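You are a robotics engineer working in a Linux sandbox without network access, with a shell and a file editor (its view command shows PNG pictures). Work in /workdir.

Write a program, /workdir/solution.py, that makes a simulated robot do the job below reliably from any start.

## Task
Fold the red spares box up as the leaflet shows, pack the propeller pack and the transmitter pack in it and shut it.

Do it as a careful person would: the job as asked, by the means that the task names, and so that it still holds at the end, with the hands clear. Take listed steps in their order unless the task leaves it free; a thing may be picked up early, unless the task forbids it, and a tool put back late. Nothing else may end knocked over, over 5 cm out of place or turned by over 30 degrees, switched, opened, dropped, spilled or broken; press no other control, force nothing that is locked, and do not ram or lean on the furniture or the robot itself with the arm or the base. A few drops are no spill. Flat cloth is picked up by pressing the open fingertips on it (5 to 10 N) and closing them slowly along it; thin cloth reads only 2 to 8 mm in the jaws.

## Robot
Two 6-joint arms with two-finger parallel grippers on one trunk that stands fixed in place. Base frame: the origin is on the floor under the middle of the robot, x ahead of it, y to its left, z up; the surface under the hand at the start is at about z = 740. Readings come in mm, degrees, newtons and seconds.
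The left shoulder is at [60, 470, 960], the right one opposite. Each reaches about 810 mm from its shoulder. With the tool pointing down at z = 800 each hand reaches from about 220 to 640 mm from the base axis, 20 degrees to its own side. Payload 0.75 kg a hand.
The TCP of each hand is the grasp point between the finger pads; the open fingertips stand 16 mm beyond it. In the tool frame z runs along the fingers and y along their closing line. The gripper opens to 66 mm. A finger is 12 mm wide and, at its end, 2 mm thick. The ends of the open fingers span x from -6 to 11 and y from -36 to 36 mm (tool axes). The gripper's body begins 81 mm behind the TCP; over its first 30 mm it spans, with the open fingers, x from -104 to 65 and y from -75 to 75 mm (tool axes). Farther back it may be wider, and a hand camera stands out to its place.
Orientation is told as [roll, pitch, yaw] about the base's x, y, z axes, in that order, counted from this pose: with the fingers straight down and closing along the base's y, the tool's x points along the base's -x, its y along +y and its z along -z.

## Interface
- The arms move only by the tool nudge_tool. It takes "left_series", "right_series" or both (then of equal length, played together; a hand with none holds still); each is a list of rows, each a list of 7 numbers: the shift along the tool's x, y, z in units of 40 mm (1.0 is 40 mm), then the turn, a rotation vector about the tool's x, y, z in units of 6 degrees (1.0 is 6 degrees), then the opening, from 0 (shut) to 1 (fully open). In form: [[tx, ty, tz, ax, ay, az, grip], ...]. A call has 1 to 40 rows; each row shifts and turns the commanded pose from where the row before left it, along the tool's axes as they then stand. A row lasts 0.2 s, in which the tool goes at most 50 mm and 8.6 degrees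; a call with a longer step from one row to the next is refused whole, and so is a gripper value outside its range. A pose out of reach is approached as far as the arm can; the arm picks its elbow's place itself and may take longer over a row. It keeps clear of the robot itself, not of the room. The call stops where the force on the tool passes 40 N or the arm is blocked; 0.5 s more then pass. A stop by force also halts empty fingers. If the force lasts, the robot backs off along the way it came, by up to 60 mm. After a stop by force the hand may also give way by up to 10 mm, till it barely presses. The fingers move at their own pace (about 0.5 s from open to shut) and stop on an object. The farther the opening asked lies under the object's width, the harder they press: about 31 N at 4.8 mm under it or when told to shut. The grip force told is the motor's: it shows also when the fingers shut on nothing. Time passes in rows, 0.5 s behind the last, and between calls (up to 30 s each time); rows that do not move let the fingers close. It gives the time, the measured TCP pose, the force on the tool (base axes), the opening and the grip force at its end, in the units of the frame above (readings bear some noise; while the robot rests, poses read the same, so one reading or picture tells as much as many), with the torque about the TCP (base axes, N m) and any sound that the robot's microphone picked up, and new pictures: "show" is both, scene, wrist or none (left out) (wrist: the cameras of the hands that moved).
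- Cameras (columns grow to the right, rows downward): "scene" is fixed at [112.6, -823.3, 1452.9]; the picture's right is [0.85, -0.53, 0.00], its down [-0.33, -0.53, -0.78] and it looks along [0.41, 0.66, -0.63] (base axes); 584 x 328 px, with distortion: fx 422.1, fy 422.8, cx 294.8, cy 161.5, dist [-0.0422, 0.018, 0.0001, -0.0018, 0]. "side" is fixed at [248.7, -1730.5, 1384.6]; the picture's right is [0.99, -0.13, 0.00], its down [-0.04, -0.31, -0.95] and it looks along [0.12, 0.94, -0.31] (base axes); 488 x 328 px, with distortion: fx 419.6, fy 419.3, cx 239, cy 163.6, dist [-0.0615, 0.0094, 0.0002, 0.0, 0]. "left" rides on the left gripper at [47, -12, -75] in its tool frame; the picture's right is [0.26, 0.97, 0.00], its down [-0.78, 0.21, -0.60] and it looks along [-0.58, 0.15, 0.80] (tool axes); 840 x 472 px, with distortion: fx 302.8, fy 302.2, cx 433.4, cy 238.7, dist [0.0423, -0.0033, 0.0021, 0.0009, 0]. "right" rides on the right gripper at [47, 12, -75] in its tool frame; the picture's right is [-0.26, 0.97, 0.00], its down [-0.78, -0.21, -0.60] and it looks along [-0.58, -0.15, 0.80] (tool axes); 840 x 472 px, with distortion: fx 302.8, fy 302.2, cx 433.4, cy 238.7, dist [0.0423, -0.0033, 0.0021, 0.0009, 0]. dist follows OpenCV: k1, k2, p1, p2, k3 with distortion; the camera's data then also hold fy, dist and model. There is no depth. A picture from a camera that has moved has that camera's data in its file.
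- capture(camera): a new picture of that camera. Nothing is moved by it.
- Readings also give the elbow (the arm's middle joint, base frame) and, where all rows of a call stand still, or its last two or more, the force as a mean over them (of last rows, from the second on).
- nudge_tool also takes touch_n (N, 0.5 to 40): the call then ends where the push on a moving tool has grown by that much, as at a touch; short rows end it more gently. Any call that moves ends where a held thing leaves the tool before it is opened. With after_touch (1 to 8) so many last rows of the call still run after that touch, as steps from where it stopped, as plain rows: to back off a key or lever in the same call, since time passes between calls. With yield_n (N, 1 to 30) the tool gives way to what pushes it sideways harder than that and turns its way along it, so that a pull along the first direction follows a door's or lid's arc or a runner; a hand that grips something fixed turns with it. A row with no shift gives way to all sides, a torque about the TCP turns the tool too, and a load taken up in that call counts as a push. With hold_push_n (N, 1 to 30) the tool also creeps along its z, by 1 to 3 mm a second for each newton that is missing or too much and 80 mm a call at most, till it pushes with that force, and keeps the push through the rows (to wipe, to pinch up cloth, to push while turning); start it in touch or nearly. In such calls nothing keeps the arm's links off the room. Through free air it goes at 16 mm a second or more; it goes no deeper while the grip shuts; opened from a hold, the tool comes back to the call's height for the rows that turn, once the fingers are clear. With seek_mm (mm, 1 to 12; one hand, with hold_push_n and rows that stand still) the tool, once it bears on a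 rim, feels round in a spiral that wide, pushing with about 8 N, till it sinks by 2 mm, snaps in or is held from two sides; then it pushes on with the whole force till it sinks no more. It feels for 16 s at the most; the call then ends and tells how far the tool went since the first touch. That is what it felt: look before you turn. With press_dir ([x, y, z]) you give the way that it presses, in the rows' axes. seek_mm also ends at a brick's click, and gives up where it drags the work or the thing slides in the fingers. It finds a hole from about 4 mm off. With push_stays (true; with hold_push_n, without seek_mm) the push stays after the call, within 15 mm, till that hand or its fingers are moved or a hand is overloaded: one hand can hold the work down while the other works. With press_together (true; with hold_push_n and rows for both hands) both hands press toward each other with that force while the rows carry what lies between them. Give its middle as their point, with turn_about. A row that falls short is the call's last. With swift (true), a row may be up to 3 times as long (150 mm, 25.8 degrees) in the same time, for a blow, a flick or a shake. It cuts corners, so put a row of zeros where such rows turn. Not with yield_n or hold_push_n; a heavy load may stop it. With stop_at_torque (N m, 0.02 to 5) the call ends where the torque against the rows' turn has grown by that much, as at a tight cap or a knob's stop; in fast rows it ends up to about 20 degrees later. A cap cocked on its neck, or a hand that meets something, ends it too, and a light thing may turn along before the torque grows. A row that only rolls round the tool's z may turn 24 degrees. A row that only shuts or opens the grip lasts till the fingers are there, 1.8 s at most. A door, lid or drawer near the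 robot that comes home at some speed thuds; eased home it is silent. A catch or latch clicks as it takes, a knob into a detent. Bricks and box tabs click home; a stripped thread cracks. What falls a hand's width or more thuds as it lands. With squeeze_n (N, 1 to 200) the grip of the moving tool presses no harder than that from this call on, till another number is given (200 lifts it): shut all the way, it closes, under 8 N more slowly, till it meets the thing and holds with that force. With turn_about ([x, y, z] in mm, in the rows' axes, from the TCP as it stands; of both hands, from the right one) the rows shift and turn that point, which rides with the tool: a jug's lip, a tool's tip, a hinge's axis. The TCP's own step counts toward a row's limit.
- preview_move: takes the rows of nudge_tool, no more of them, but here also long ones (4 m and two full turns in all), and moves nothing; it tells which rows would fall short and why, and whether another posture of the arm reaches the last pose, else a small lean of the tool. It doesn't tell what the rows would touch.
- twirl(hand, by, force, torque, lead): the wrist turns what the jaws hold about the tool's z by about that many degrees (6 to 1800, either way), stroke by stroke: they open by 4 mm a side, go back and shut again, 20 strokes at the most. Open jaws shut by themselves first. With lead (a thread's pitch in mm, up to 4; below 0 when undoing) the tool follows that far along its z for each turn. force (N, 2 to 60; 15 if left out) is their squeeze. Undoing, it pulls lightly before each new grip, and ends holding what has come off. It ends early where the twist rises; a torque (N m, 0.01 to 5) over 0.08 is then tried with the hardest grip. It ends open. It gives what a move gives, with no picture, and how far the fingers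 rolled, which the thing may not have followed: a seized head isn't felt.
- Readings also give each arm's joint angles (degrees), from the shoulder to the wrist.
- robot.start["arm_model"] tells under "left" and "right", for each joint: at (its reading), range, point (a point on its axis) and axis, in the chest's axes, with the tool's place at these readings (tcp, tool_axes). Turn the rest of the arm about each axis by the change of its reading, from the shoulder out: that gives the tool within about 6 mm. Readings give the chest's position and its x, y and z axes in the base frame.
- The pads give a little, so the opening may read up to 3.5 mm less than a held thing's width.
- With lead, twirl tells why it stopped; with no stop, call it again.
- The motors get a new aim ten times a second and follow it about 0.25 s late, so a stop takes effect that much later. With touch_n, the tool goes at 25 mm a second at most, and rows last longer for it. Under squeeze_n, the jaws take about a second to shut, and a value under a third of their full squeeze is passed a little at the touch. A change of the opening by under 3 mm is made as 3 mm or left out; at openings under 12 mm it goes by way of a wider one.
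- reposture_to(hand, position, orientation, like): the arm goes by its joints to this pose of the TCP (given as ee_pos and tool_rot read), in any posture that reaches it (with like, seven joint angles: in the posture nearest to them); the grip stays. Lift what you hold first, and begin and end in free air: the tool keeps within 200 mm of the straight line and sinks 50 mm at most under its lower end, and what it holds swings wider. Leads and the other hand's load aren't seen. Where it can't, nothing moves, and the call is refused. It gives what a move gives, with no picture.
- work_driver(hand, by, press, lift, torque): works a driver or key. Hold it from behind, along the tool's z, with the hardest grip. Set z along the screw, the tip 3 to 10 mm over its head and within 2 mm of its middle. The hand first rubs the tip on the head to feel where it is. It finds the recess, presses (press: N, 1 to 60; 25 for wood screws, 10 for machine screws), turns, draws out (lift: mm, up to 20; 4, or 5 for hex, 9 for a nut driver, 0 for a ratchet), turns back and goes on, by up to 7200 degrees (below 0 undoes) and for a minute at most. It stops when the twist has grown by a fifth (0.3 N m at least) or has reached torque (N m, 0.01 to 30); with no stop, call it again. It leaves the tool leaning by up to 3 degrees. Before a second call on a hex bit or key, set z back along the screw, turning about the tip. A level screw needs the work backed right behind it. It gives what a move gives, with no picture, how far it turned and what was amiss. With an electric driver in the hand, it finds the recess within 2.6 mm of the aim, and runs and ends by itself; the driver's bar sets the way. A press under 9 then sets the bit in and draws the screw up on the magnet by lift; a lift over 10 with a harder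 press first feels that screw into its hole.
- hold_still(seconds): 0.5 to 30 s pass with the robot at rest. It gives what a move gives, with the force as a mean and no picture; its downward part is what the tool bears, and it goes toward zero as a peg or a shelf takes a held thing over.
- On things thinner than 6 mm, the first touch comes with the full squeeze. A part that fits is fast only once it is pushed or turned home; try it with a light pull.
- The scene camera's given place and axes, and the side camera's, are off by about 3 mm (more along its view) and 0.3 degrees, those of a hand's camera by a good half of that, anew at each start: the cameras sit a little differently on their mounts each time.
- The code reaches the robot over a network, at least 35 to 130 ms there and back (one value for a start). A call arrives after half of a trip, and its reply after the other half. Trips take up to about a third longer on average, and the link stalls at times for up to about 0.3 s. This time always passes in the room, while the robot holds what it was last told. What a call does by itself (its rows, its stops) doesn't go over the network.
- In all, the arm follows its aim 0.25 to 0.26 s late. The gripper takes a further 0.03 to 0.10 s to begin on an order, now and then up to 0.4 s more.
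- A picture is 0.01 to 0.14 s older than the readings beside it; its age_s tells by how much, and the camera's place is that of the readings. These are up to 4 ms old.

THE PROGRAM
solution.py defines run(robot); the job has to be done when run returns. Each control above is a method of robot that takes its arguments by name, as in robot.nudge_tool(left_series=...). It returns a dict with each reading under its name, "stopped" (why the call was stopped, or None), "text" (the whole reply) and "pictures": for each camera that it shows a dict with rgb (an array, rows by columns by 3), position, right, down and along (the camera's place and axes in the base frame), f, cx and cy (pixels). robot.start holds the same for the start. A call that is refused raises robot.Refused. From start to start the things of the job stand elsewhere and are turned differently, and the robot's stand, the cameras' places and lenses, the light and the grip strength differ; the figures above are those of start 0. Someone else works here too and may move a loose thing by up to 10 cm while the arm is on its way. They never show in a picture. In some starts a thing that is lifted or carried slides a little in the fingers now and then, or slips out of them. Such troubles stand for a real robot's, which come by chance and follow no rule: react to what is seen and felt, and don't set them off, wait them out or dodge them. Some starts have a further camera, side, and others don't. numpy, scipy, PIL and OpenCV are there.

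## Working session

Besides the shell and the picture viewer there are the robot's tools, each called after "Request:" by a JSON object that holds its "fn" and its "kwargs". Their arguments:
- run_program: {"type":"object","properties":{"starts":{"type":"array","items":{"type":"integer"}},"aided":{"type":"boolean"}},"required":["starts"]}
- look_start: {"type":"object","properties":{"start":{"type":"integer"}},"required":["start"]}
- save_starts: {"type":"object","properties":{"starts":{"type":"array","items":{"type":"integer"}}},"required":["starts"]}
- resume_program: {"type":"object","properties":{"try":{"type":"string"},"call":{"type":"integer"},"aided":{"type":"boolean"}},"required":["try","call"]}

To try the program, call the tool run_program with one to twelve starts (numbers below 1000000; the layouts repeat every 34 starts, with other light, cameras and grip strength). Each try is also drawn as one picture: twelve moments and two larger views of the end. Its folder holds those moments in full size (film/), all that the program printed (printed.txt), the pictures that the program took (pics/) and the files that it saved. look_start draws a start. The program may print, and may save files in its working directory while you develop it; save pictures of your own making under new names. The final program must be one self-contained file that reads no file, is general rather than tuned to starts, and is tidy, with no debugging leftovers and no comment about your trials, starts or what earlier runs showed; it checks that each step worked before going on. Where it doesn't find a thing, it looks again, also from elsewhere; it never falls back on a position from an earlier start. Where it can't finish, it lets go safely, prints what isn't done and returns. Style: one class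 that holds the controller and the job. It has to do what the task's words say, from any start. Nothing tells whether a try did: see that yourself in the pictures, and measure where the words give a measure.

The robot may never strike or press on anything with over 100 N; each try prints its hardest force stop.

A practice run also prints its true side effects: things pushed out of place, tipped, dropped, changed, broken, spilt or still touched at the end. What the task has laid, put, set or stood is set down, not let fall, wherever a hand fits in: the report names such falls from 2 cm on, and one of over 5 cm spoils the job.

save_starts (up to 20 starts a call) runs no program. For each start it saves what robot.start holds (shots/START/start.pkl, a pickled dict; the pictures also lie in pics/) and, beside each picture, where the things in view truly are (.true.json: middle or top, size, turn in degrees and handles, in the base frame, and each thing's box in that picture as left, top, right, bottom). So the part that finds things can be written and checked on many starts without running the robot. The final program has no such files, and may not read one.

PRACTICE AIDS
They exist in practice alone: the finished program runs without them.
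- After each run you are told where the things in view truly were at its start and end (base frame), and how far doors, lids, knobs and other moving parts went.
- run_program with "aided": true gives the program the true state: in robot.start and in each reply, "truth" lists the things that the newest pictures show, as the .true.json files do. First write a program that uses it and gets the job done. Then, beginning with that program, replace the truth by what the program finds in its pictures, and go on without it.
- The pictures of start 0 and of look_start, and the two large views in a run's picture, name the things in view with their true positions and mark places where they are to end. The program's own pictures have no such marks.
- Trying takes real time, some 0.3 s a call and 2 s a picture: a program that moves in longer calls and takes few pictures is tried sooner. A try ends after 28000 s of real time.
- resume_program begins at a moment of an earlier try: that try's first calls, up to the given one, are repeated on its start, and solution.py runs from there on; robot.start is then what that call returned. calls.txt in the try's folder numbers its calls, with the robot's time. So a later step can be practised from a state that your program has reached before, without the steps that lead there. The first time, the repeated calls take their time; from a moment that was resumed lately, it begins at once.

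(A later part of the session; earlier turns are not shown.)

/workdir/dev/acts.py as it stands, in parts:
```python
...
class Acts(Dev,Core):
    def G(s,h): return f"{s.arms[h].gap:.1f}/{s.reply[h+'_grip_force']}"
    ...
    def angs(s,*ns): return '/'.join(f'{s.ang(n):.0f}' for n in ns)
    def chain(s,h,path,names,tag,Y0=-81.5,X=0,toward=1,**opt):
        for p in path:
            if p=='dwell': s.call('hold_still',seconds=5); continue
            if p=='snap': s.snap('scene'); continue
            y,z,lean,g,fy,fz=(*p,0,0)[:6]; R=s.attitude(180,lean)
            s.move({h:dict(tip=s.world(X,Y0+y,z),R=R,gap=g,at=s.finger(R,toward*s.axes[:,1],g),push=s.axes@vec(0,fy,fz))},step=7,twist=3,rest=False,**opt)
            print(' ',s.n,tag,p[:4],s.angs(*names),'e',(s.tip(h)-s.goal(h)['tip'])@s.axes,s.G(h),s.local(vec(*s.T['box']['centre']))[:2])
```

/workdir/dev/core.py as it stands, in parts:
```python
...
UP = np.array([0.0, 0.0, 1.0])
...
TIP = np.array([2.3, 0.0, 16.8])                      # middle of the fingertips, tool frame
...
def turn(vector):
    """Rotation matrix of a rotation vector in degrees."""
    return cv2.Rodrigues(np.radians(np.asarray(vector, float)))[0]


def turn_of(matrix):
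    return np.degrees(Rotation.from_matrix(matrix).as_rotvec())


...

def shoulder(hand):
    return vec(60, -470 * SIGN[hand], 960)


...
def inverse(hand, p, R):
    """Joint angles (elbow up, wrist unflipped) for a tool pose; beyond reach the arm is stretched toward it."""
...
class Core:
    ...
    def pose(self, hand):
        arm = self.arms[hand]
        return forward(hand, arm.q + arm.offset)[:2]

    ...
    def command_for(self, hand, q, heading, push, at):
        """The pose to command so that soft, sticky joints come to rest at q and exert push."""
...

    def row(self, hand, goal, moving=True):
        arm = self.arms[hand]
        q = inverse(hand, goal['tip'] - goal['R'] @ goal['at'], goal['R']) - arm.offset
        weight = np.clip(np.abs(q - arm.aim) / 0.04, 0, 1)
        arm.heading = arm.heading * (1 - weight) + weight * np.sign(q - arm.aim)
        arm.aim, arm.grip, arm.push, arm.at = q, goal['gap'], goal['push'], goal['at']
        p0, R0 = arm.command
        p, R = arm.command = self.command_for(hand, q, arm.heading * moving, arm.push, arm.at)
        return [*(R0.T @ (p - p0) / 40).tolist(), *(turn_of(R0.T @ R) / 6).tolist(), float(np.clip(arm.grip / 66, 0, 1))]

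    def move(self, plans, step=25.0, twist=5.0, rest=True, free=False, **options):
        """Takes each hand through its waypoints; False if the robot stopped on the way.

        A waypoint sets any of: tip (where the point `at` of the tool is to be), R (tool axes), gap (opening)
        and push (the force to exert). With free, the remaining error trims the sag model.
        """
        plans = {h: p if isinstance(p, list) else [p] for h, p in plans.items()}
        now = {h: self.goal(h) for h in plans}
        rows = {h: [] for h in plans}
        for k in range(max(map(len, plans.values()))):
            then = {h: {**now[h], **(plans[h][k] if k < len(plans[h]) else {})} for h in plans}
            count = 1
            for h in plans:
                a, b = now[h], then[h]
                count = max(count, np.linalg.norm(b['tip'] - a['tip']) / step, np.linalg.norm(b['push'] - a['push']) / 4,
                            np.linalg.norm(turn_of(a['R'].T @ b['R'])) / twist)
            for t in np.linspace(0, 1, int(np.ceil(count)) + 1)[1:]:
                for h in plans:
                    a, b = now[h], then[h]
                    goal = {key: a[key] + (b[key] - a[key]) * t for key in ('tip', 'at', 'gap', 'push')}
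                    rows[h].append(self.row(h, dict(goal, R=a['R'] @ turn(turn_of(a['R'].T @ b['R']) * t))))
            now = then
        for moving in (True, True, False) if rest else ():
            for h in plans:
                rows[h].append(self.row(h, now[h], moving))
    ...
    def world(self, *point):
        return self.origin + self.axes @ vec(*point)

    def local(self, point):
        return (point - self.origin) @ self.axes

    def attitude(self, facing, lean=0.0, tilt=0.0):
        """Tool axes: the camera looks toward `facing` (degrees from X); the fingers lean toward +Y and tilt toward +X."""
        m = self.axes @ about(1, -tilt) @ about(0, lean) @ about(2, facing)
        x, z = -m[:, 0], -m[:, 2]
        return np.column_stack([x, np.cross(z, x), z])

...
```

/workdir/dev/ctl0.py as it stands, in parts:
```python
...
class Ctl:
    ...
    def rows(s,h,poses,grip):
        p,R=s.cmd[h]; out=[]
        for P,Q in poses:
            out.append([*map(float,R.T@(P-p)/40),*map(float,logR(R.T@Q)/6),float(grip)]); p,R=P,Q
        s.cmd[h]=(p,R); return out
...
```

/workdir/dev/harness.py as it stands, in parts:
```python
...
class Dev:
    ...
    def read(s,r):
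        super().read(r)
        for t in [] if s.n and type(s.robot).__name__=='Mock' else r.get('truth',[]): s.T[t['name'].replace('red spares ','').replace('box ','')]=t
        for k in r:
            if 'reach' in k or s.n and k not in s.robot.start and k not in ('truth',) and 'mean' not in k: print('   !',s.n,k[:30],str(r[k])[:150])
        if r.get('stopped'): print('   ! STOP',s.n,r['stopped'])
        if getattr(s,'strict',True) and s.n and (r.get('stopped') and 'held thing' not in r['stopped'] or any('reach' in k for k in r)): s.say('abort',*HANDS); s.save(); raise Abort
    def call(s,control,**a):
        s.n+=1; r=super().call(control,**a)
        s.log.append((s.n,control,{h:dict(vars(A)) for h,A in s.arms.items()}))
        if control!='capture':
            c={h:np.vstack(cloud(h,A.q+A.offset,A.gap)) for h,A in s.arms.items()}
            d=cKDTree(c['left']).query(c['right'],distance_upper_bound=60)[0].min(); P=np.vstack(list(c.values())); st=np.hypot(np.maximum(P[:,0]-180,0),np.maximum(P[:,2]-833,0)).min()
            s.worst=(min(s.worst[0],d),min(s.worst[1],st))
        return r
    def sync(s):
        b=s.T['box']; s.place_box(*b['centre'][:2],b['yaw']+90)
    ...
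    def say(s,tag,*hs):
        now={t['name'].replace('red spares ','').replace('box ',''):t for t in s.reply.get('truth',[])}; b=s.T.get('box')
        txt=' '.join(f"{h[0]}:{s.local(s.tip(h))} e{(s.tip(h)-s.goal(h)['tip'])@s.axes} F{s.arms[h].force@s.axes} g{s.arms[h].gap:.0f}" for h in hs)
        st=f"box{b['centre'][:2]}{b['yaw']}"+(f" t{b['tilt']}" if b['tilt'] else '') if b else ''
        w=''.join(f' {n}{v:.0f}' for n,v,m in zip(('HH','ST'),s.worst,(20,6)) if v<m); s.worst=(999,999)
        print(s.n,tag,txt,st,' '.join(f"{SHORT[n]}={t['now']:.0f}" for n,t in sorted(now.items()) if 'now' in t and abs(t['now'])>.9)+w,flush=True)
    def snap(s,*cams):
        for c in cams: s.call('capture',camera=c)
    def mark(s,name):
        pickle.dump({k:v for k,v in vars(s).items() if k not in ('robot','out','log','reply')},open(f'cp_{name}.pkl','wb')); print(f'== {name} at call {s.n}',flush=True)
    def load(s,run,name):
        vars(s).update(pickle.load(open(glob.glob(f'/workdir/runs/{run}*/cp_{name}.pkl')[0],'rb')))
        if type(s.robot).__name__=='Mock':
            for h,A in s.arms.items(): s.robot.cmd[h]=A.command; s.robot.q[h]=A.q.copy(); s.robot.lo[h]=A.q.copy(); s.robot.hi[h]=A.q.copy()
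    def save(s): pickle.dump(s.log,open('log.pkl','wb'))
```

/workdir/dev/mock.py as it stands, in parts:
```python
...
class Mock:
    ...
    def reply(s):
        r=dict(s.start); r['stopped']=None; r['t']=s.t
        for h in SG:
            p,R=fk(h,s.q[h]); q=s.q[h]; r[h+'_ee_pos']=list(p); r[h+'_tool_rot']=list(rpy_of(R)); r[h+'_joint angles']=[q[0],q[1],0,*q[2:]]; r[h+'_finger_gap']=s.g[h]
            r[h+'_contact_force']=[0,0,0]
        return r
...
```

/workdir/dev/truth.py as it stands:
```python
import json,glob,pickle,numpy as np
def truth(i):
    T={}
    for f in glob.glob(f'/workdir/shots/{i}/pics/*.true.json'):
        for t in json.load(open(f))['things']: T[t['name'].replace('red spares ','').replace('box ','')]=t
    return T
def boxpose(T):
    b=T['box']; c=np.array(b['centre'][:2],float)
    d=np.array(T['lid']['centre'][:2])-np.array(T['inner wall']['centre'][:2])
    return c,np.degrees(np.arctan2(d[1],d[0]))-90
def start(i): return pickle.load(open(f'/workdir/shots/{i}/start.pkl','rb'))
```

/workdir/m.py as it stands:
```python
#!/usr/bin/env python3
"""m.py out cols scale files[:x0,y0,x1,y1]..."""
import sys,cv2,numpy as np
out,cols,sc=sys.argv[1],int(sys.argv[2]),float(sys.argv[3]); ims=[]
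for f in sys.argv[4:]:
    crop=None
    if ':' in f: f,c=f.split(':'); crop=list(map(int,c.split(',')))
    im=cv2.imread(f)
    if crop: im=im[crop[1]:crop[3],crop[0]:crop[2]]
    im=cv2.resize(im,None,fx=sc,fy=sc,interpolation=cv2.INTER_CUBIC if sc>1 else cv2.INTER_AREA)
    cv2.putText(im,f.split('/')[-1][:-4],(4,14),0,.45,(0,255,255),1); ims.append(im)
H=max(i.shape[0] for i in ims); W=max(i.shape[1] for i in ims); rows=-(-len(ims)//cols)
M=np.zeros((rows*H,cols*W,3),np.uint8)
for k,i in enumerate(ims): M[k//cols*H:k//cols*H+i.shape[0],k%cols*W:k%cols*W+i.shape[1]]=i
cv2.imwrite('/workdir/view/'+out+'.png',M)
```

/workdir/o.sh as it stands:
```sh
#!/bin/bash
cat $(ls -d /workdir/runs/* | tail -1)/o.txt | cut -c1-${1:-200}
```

```bash
cd /workdir && python3 - <<'E'
t=open('dev/core.py').read()
a=t.index('    def row('); b=t.index('    def move(')
t=t[:a]+'''    def aim(self, hand, goal, moving=True):
        arm = self.arms[hand]
        q = inverse(hand, goal['tip'] - goal['R'] @ goal['at'], goal['R']) - arm.offset
        weight = np.clip(np.abs(q - arm.aim) / 0.04, 0, 1)
        arm.heading = arm.heading * (1 - weight) + weight * np.sign(q - arm.aim)
        arm.aim, arm.grip, arm.push, arm.at = q, goal['gap'], goal['push'], goal['at']
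        return self.command_for(hand, q, arm.heading * moving, arm.push, arm.at)

    def add_rows(self, rows, commands):
        """Appends the rows that take each hand to its new commanded pose."""
        steps = {h: (p - self.arms[h].command[0], turn_of(self.arms[h].command[1].T @ R)) for h, (p, R) in commands.items()}
        count = 1 + int(max(max(np.linalg.norm(shift) / 48, np.linalg.norm(twist) / 8.3) for shift, twist in steps.values()))
        for hand, (shift, twist) in steps.items():
            arm = self.arms[hand]
            for k in range(count):
                R = arm.command[1] @ turn(twist * k / count)
                rows[hand].append([*(R.T @ shift / count / 40).tolist(), *(twist / count / 6).tolist(),
                                   float(np.clip(arm.grip / 66, 0, 1))])
            arm.command = commands[hand]

'''+t[b:]
t=t.replace('''                for h in plans:
                    a, b = now[h], then[h]
                    goal = {key: a[key] + (b[key] - a[key]) * t for key in ('tip', 'at', 'gap', 'push')}
                    rows[h].append(self.row(h, dict(goal, R=a['R'] @ turn(turn_of(a['R'].T @ b['R']) * t))))
''','''                self.add_rows(rows, {h: self.aim(h, between(now[h], then[h], t)) for h in plans})
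''').replace('''            for h in plans:
                rows[h].append(self.row(h, now[h], moving))
''','''            self.add_rows(rows, {h: self.aim(h, now[h], moving) for h in plans})
''').replace('''def shoulder(hand):''','''def between(a, b, t):
    """The waypoint a share t of the way from a to b."""
    mixed = {key: a[key] + (b[key] - a[key]) * t for key in ('tip', 'at', 'gap', 'push')}
    return dict(mixed, R=a['R'] @ turn(turn_of(a['R'].T @ b['R']) * t))


def shoulder(hand):''')
open('dev/core.py','w').write(t)
t=open('dev/harness.py').read()
t=t.replace("and 'mean' not in k: print","and 'mean' not in k and 'allow' not in k: print")
open('dev/harness.py','w').write(t)
E
cp solution.py /tmp/wings.py
cat > solution.py <<'E'
import sys; sys.path.insert(0,'/workdir/dev')
from acts import *
@guarded
def run(robot):
    s=Acts(robot); s.load('038','fw'); F,B=s.front,s.back
    N=('fw','wt','iw','rs','ls','rfe','lfe')
    s.move({B:[dict(push=0*UP),dict(tip=s.world(0,50,70)),dict(tip=s.world(0,170,120))]}); s.sync()
    s.chain(F,[(35,56,12,44,0,-4),(36,46,6,41,0,-4),(35,34,0,39,0,-4),(31,23,-3,35,0,-4),(26,21,-4,30,0,-2),(20,21,-4,23,0,0),(14,22,-4,17,0,0),(9,22,-4,11,0,0),(5,22,-3,0,0,0)],N,'roll'); print(s.reply['text'][-500:])
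    s.chain(F,[(9,22,-2,12),(9,22,-2,15),(7,22,-8,0),(7,22,-12,0),(7,22,4,0)],N,'w')
    s.move({F:[dict(push=0*UP),dict(gap=66,at=TIP,tip=s.world(0,-60,22)),{},{},dict(tip=s.world(0,-60,90))]}); s.move({F:dict(tip=s.world(0,-150,130))}); s.sync()
    s.move({B:[dict(tip=s.world(0,60,90),R=s.attitude(-90,-10),at=TIP,gap=66),dict(tip=s.world(0,20,30))]}); s.snap(B); s.say('end'); s.mark('rolled'); s.save()
E
python3 dev/mock.py 17 2>&1 | tail -2
```

```text
ok left [ 48.  23.  54. -11.  43.  38.] [58. 56. 89. 13. 80. 58.]
ok right [ 31.  12.  80.  10.  31. -82.] [ 51.  41. 112.  34.  54. -48.]
```

Request:
{"fn": "resume_program", "kwargs": {"try": "runs/038_start17", "call": 109, "aided": true}}

```text
start 17: the program ran to its end; ended at 364 s after 19 calls; force stops 0; side effects: none; picture: runs/041_start17/film.png
truly, at the start (base frame, mm): red spares box middle [361.0, -15.0, 741.0], turned 180.0 degrees; propeller pack middle [392.0, 272.0, 749.0], turned -150.0 degrees; red spares box inside top [361.0, -17.0, 743.0], turned 180.0 degrees; transmitter pack middle [654.0, 157.0, 749.0], turned 97.0 degrees; red spares box right side middle [249.0, -15.0, 741.0], turned to 0.0 degrees (shut 90.0, open 0.0); red spares box right back ear middle [249.0, -122.0, 741.0], turned to 0.0 degrees (shut 90.0, open 0.0); red spares box back wall middle [361.0, -122.0, 741.0], turned to -0.0 degrees (shut 90.0, open 0.0); red spares box right front ear middle [249.0, 93.0, 741.0], turned to -0.0 degrees (shut 90.0, open 0.0); red spares box front wall middle [361.0, 92.0, 741.0], turned to -0.0 degrees (shut 90.0, open 0.0); red spares box right lid wing middle [259.0, -227.0, 741.0], turned to 0.0 degrees (shut 90.0, open 0.0); red spares box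 lid middle [361.0, -224.0, 741.0], turned to 0.0 degrees (shut 90.0, open 0.0); red spares box wall top middle [361.0, 121.0, 741.0], turned to -0.0 degrees (shut 90.0, open 0.0); red spares box left side middle [473.0, -15.0, 741.0], turned to 0.0 degrees (shut 90.0, open 0.0); red spares box left back ear middle [473.0, -122.0, 741.0], turned to 0.0 degrees (shut 90.0, open 0.0); red spares box inner wall middle [361.0, 150.0, 741.0], turned to -0.0 degrees (shut 90.0, open 0.0); red spares box left front ear middle [473.0, 92.0, 741.0], turned to -0.0 degrees (shut 90.0, open 0.0)
truly, at the end (base frame, mm): red spares box middle [378.0, -38.0, 741.0], turned -178.0 degrees; propeller pack middle [396.0, 262.0, 749.0], turned -148.0 degrees; red spares box inside top [378.0, -40.0, 743.0], turned -178.0 degrees; transmitter pack middle [654.0, 157.0, 749.0], turned 97.0 degrees; red spares box left back ear middle [438.0, -116.0, 767.0], turned to 86.8 degrees (shut 90.0, open 0.0); red spares box left side middle [464.0, -35.0, 767.0], turned to 90.2 degrees (shut 90.0, open 0.0); red spares box right back ear middle [322.0, -119.0, 768.0], turned to 87.1 degrees (shut 90.0, open 0.0); red spares box wall top middle [375.0, 41.0, 794.0], turned to 69.8 degrees (shut 90.0, open 0.0); red spares box inner wall middle [375.0, 37.0, 770.0], turned to 108.6 degrees (shut 90.0, open 0.0); red spares box right side middle [291.0, -41.0, 767.0], turned to 88.8 degrees (shut 90.0, open 0.0); red spares box front wall middle [375.0, 44.0, 767.0], turned to 89.8 degrees (shut 90.0, open 0.0); red spares box back wall middle [381.0, -145.0, 742.0], turned to 0.0 degrees (shut 90.0, open 0.0); red spares box left front ear middle [432.0, 42.0, 767.0], turned to 89.6 degrees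 (shut 90.0, open 0.0); red spares box right front ear middle [317.0, 39.0, 768.0], turned to 89.6 degrees (shut 90.0, open 0.0); red spares box lid middle [384.0, -247.0, 742.0], turned to -0.0 degrees (shut 90.0, open 0.0); red spares box left lid wing middle [486.0, -247.0, 742.0], turned to 0.2 degrees (shut 90.0, open 0.0)
truly, parts that move: red spares box right side turns from 90 (shut) to 0 (open) degrees: 0 at the start, 0 to 90.1 on the way, 88.8 at the end; red spares box right back ear turns from 90 (shut) to 0 (open) degrees: 0 at the start, 0 to 87.5 on the way, 87.1 at the end; red spares box back wall turns from 90 (shut) to 0 (open) degrees: -0 at the start, -1.6 to 4.6 on the way, 0 at the end; red spares box right front ear turns from 90 (shut) to 0 (open) degrees: -0 at the start, -0 to 91 on the way, 89.6 at the end; red spares box front wall turns from 90 (shut) to 0 (open) degrees: -0 at the start, -0 to 90.5 on the way, 89.8 at the end; red spares box right lid wing turns from 90 (shut) to 0 (open) degrees: 0 at the start, 0 to 0.4 on the way, 0.4 at the end; red spares box lid turns from 90 (shut) to 0 (open) degrees: 0 at the start, -0.6 to 1.1 on the way, -0 at the end; red spares box wall top turns from 90 (shut) to 0 (open) degrees: -0 at the start, -0 to 97.3 on the way, 69.8 at the end
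```

```bash
cd /workdir && ./o.sh 170 | tail -n +6; ls runs/041_start17/pics | tail -3
```

```text
   ! 116 stopped in row 1 (left hand) the held thing left the tool; the commanded pose is now the measured one
   ! STOP 116 stopped in row 1 (left hand): the held thing left the tool; the commanded pose is now the measured one
  116 roll (20, 21, -4, 23) 89/96/63/90/90/90/90 e [0. 0. 0.] 22.0/5.2 [0. 1.]
  117 roll (14, 22, -4, 17) 89/85/79/90/90/90/90 e [-3.2  5.2 11.5] 18.0/4.0 [-2.9  2.1]
  118 roll (9, 22, -4, 11) 89/77/92/90/90/90/90 e [-3.8  7.7 14.1] 14.8/17.0 [-2.9  3.1]
  119 roll (5, 22, -3, 0) 89/71/103/89/90/90/90 e [-4.2  7.2 14.4] 11.2/30.3 [-3.8  5.1]
.7, 66.0, 54.3]
left_elbow: [209.1, 252.9, 1116.2]
right_ee_pos: [376.5, -192.2, 881.2]
right_tool_rot: [-1.6, -25.0, 92.8]
right_contact_force: [0.6, 0.5, 0.3]
right_torque: [0.0, 0.04, 0.01]
right_finger_gap: 8.2
right_grip_force: 0.1
right_joint angles: [31.6, 13.3, 0.0, 112.7, 30.6, 44.2, -81.2]
right_elbow: [167.9, -404.1, 1238.1]
left joints allow a turn about the tool's z of: [230.0, -120.0]
chest position: [0.1, -0.1, 960.0]
chest axes: [[1.0, 0.0, 0.0], [0.0, 1.0, 0.0], [0.0, 0.0, 1.0]]
  120 w (9, 22, -2, 12) 89/71/103/89/90/90/90 e [-3.7  6.2 13.3] 12.2/0.0 [-3.8  5.1]
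  121 w (9, 22, -2, 15) 89/71/103/89/90/90/90 e [-3.3  6.1 12. ] 15.2/0.0 [-3.8  5.1]
  122 w (7, 22, -8, 0) 90/78/102/89/90/90/90 e [-4.3  6.  16.8] 8.8/33.2 [-4.7  8.2]
   ! 123 heard click, click
  123 w (7, 22, -12, 0) 90/81/99/89/90/90/90 e [-4.7  6.9 18.7] 9.5/32.6 [-4.7  9.2]
  124 w (7, 22, 4, 0) 90/72/108/89/90/90/90 e [-4.8  5.6 12.2] 8.2/32.5 [-5.6 12.2]
   ! 128 taken 
128 end  box[378.0, -38.0]-178.0 fw=90 iw=109 lbe=87 lfe=90 ls=90 rbe=87 rfe=90 rs=89 wt=70
== rolled at call 128
164_right.json
164_right.png
```

```bash
cd /workdir && ./m.py a 1 1.3 runs/041_start17/pics/164_right.png
```

```text
(no output)
```

View /workdir/view/a.png

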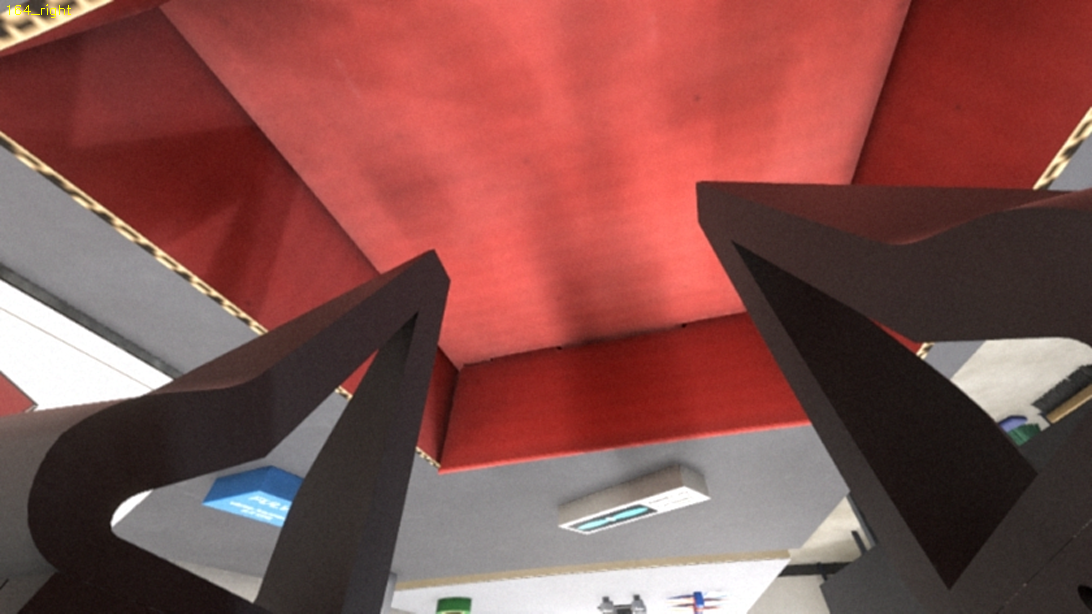

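```bash
cd /workdir && ./m.py a 1 4 runs/041_start17/pics/164_right.png:335,225,615,305 && python3 - <<'E'
import json,glob
for t in json.load(open(glob.glob('/workdir/shots/17/pics/*scene.true.json')[0]))['things']:
    if any(k in t['name'] for k in ('inner','wall top','front wall','inside')): print(t)
E
```

```text
{'name': 'red spares box inside', 'top': [361.0, -17.0, 743.0], 'size': [146.0, 126.0], 'yaw': 180.0}
{'name': 'red spares box front wall', 'centre': [361.0, 92.0, 741.0], 'moves': 'turns', 'axis': [1.0, 0.0, 0.0], 'pivot': [361.0, 67.0, 741.0], 'now': -0.0, 'shut_open': [90.0, 0.0], 'box': [204, 152, 265, 179]}
{'name': 'red spares box wall top', 'centre': [361.0, 121.0, 741.0], 'moves': 'turns', 'axis': [1.0, 0.0, 0.0], 'pivot': [361.0, 118.0, 741.0], 'now': -0.0, 'shut_open': [90.0, 0.0], 'box': [205, 151, 258, 168]}
{'name': 'red spares box inner wall', 'centre': [361.0, 150.0, 741.0], 'handles': [[361.0, 167.0, 741.0]], 'moves': 'turns', 'axis': [1.0, 0.0, 0.0], 'pivot': [361.0, 124.0, 741.0], 'now': -0.0, 'shut_open': [90.0, 0.0], 'box': [201, 144, 257, 167]}
```

View /workdir/view/a.png

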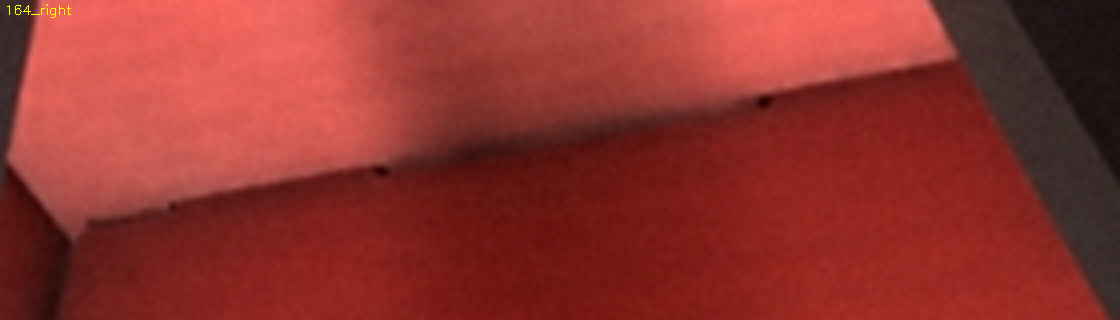

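```bash
cd /workdir && sed -i "s/and k not in ('truth',)/and k not in ('truth','taken') and 'stopped' not in k/" dev/harness.py && cat > solution.py <<'E'
import sys; sys.path.insert(0,'/workdir/dev')
from acts import *
@guarded
def run(robot):
    s=Acts(robot); s.load('038','fw'); F,B=s.front,s.back
    N=('fw','wt','iw','rs','ls','rfe','lfe')
    def grip(g,n=4,**k):
        s.call('nudge_tool',**{F+'_series':[[0,0,0,0,0,0,g/66]]*n},**k); s.arms[F].grip=g; s.sync(); print('grip',g,k,s.angs(*N),s.G(F),s.local(s.pose(F)[0]+s.pose(F)[1]@TIP))
    s.move({B:[dict(push=0*UP),dict(tip=s.world(0,50,70)),dict(tip=s.world(0,170,120))]}); s.sync()
    s.chain(F,[(35,56,12,44,0,-4),(36,46,6,41,0,-4),(35,34,0,39,0,-4),(31,23,-3,36,0,-3),(31,21,-3,36,0,0)],N,'roll')
    grip(0,squeeze_n=200); grip(0,squeeze_n=12); grip(0,8,squeeze_n=6); grip(0,8,squeeze_n=3); grip(0,squeeze_n=200)
    s.arms[F].at=TIP
    for lean in (-8,-13,-18):
        s.move({F:dict(R=s.attitude(180,lean))},twist=2); print(lean,s.angs(*N),s.G(F),s.T['box'].get('tilt'))
    grip(50)
    s.move({F:[dict(tip=s.goal(F)['tip']+70*UP)]}); s.move({F:dict(tip=s.world(0,-150,130),R=s.attitude(90,20))}); s.sync(); s.call('hold_still',seconds=5); s.snap('scene')
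    s.say('end'); s.mark('rolled'); s.save()
E
python3 dev/mock.py 17 2>&1 | tail -2
```

```text
ok left [ 43.  17.  36. -14.  43. -60.] [ 59.  63. 101.  16. 101.  59.]
ok right [ 31.  12.  94.  29.  31. -82.] [ 46.  41. 112.  34.  45. -68.]
```

Request:
{"fn": "resume_program", "kwargs": {"try": "runs/038_start17", "call": 109, "aided": true}}

```text
start 17: the program ran to its end; ended at 374 s after 19 calls; force stops 0; side effects: none; picture: runs/042_start17/film.png
truly, at the start (base frame, mm): red spares box middle [361.0, -15.0, 741.0], turned 180.0 degrees; propeller pack middle [392.0, 272.0, 749.0], turned -150.0 degrees; red spares box inside top [361.0, -17.0, 743.0], turned 180.0 degrees; transmitter pack middle [654.0, 157.0, 749.0], turned 97.0 degrees; red spares box right side middle [249.0, -15.0, 741.0], turned to 0.0 degrees (shut 90.0, open 0.0); red spares box right back ear middle [249.0, -122.0, 741.0], turned to 0.0 degrees (shut 90.0, open 0.0); red spares box back wall middle [361.0, -122.0, 741.0], turned to -0.0 degrees (shut 90.0, open 0.0); red spares box right front ear middle [249.0, 93.0, 741.0], turned to -0.0 degrees (shut 90.0, open 0.0); red spares box front wall middle [361.0, 92.0, 741.0], turned to -0.0 degrees (shut 90.0, open 0.0); red spares box right lid wing middle [259.0, -227.0, 741.0], turned to 0.0 degrees (shut 90.0, open 0.0); red spares box lid middle [361.0, -224.0, 741.0], turned to 0.0 degrees (shut 90.0, open 0.0); red spares box wall top middle [361.0, 121.0, 741.0], turned to -0.0 degrees (shut 90.0, open 0.0); red spares box left side middle [473.0, -15.0, 741.0], turned to 0.0 degrees (shut 90.0, open 0.0); red spares box left back ear middle [473.0, -122.0, 741.0], turned to 0.0 degrees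 (shut 90.0, open 0.0); red spares box inner wall middle [361.0, 150.0, 741.0], turned to -0.0 degrees (shut 90.0, open 0.0); red spares box left front ear middle [473.0, 92.0, 741.0], turned to -0.0 degrees (shut 90.0, open 0.0)
truly, at the end (base frame, mm): red spares box middle [374.0, -37.0, 742.0], turned -178.0 degrees; propeller pack middle [396.0, 262.0, 749.0], turned -148.0 degrees; red spares box inside top [374.0, -39.0, 743.0], turned -178.0 degrees; transmitter pack middle [654.0, 157.0, 749.0], turned 97.0 degrees; red spares box wall top middle [371.0, 41.0, 793.0], turned to 79.2 degrees (shut 90.0, open 0.0); red spares box front wall middle [371.0, 44.0, 767.0], turned to 89.5 degrees (shut 90.0, open 0.0); red spares box inner wall middle [371.0, 37.0, 769.0], turned to 99.8 degrees (shut 90.0, open 0.0); red spares box right back ear middle [317.0, -119.0, 768.0], turned to 87.2 degrees (shut 90.0, open 0.0); red spares box back wall middle [377.0, -145.0, 742.0], turned to -0.0 degrees (shut 90.0, open 0.0); red spares box left back ear middle [434.0, -116.0, 767.0], turned to 86.8 degrees (shut 90.0, open 0.0); red spares box lid middle [379.0, -247.0, 741.0], turned to 0.0 degrees (shut 90.0, open 0.0); red spares box right front ear middle [314.0, 39.0, 768.0], turned to 89.6 degrees (shut 90.0, open 0.0); red spares box right lid wing middle [278.0, -253.0, 742.0], turned to 0.1 degrees (shut 90.0, open 0.0); red spares box left lid wing middle [481.0, -247.0, 742.0], turned to 0.0 degrees (shut 90.0, open 0.0); red spares box lid flap middle [382.0, -344.0, 742.0], turned to 0.0 degrees (shut 90.0, open 0.0); red spares box right side middle [287.0, -40.0, 767.0], turned to 88.8 degrees (shut 90.0, open 0.0)
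truly, parts that move: red spares box right side turns from 90 (shut) to 0 (open) degrees: 0 at the start, 0 to 90.1 on the way, 88.8 at the end; red spares box right back ear turns from 90 (shut) to 0 (open) degrees: 0 at the start, 0 to 87.5 on the way, 87.2 at the end; red spares box back wall turns from 90 (shut) to 0 (open) degrees: -0 at the start, -0 to 3 on the way, -0 at the end; red spares box right front ear turns from 90 (shut) to 0 (open) degrees: -0 at the start, -0 to 91 on the way, 89.6 at the end; red spares box front wall turns from 90 (shut) to 0 (open) degrees: -0 at the start, -0 to 90.5 on the way, 89.5 at the end; red spares box right lid wing turns from 90 (shut) to 0 (open) degrees: 0 at the start, 0 to 0.1 on the way, 0.1 at the end; red spares box lid turns from 90 (shut) to 0 (open) degrees: 0 at the start, -0.1 to 0 on the way, 0 at the end; red spares box wall top turns from 90 (shut) to 0 (open) degrees: -0 at the start, -0 to 97.3 on the way, 79.2 at the end
```

```bash
cd /workdir && ./o.sh 170 | tail -n +4
```

```text
  114 roll (31, 23, -3, 36) 88/97/43/90/90/90/90 e [-0.2  0.4  1.1] 35.8/1.5 [-0.1 -2. ]
  115 roll (31, 21, -3, 36) 88/97/43/90/90/90/90 e [-0.1  0.5  2.6] 36.0/1.1 [-0.1 -2. ]
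grip 0 {'squeeze_n': 200} 90/85/77/89/90/90/90 18.8/31.7 [ -1.  -72.5  23.9]
grip 0 {'squeeze_n': 12} 90/85/77/89/90/90/90 19.0/14.7 [ -1.1 -72.5  24. ]
grip 0 {'squeeze_n': 6} 90/87/75/89/90/90/90 19.5/7.9 [ -1.  -72.8  24. ]
grip 0 {'squeeze_n': 3} 90/87/75/89/90/90/90 19.8/4.5 [ -1.1 -72.8  23.8]
grip 0 {'squeeze_n': 200} 90/74/94/89/90/90/90 15.2/28.4 [ -1.5 -74.8  23.8]
-8 90/69/106/89/90/90/90 12.0/18.2 1
-13 90/72/108/88/90/90/90 10.0/33.3 3
   ! 123 heard click, click
-18 90/80/101/89/90/90/90 12.5/33.1 3
grip 50 {} 90/79/100/89/90/90/90 49.5/0.1 [ -0.6 -78.7  31.6]
128 end  box[374.0, -37.0]-178.0 fw=90 iw=100 lbe=87 lfe=90 rbe=87 rfe=90 wt=79
== rolled at call 128
```

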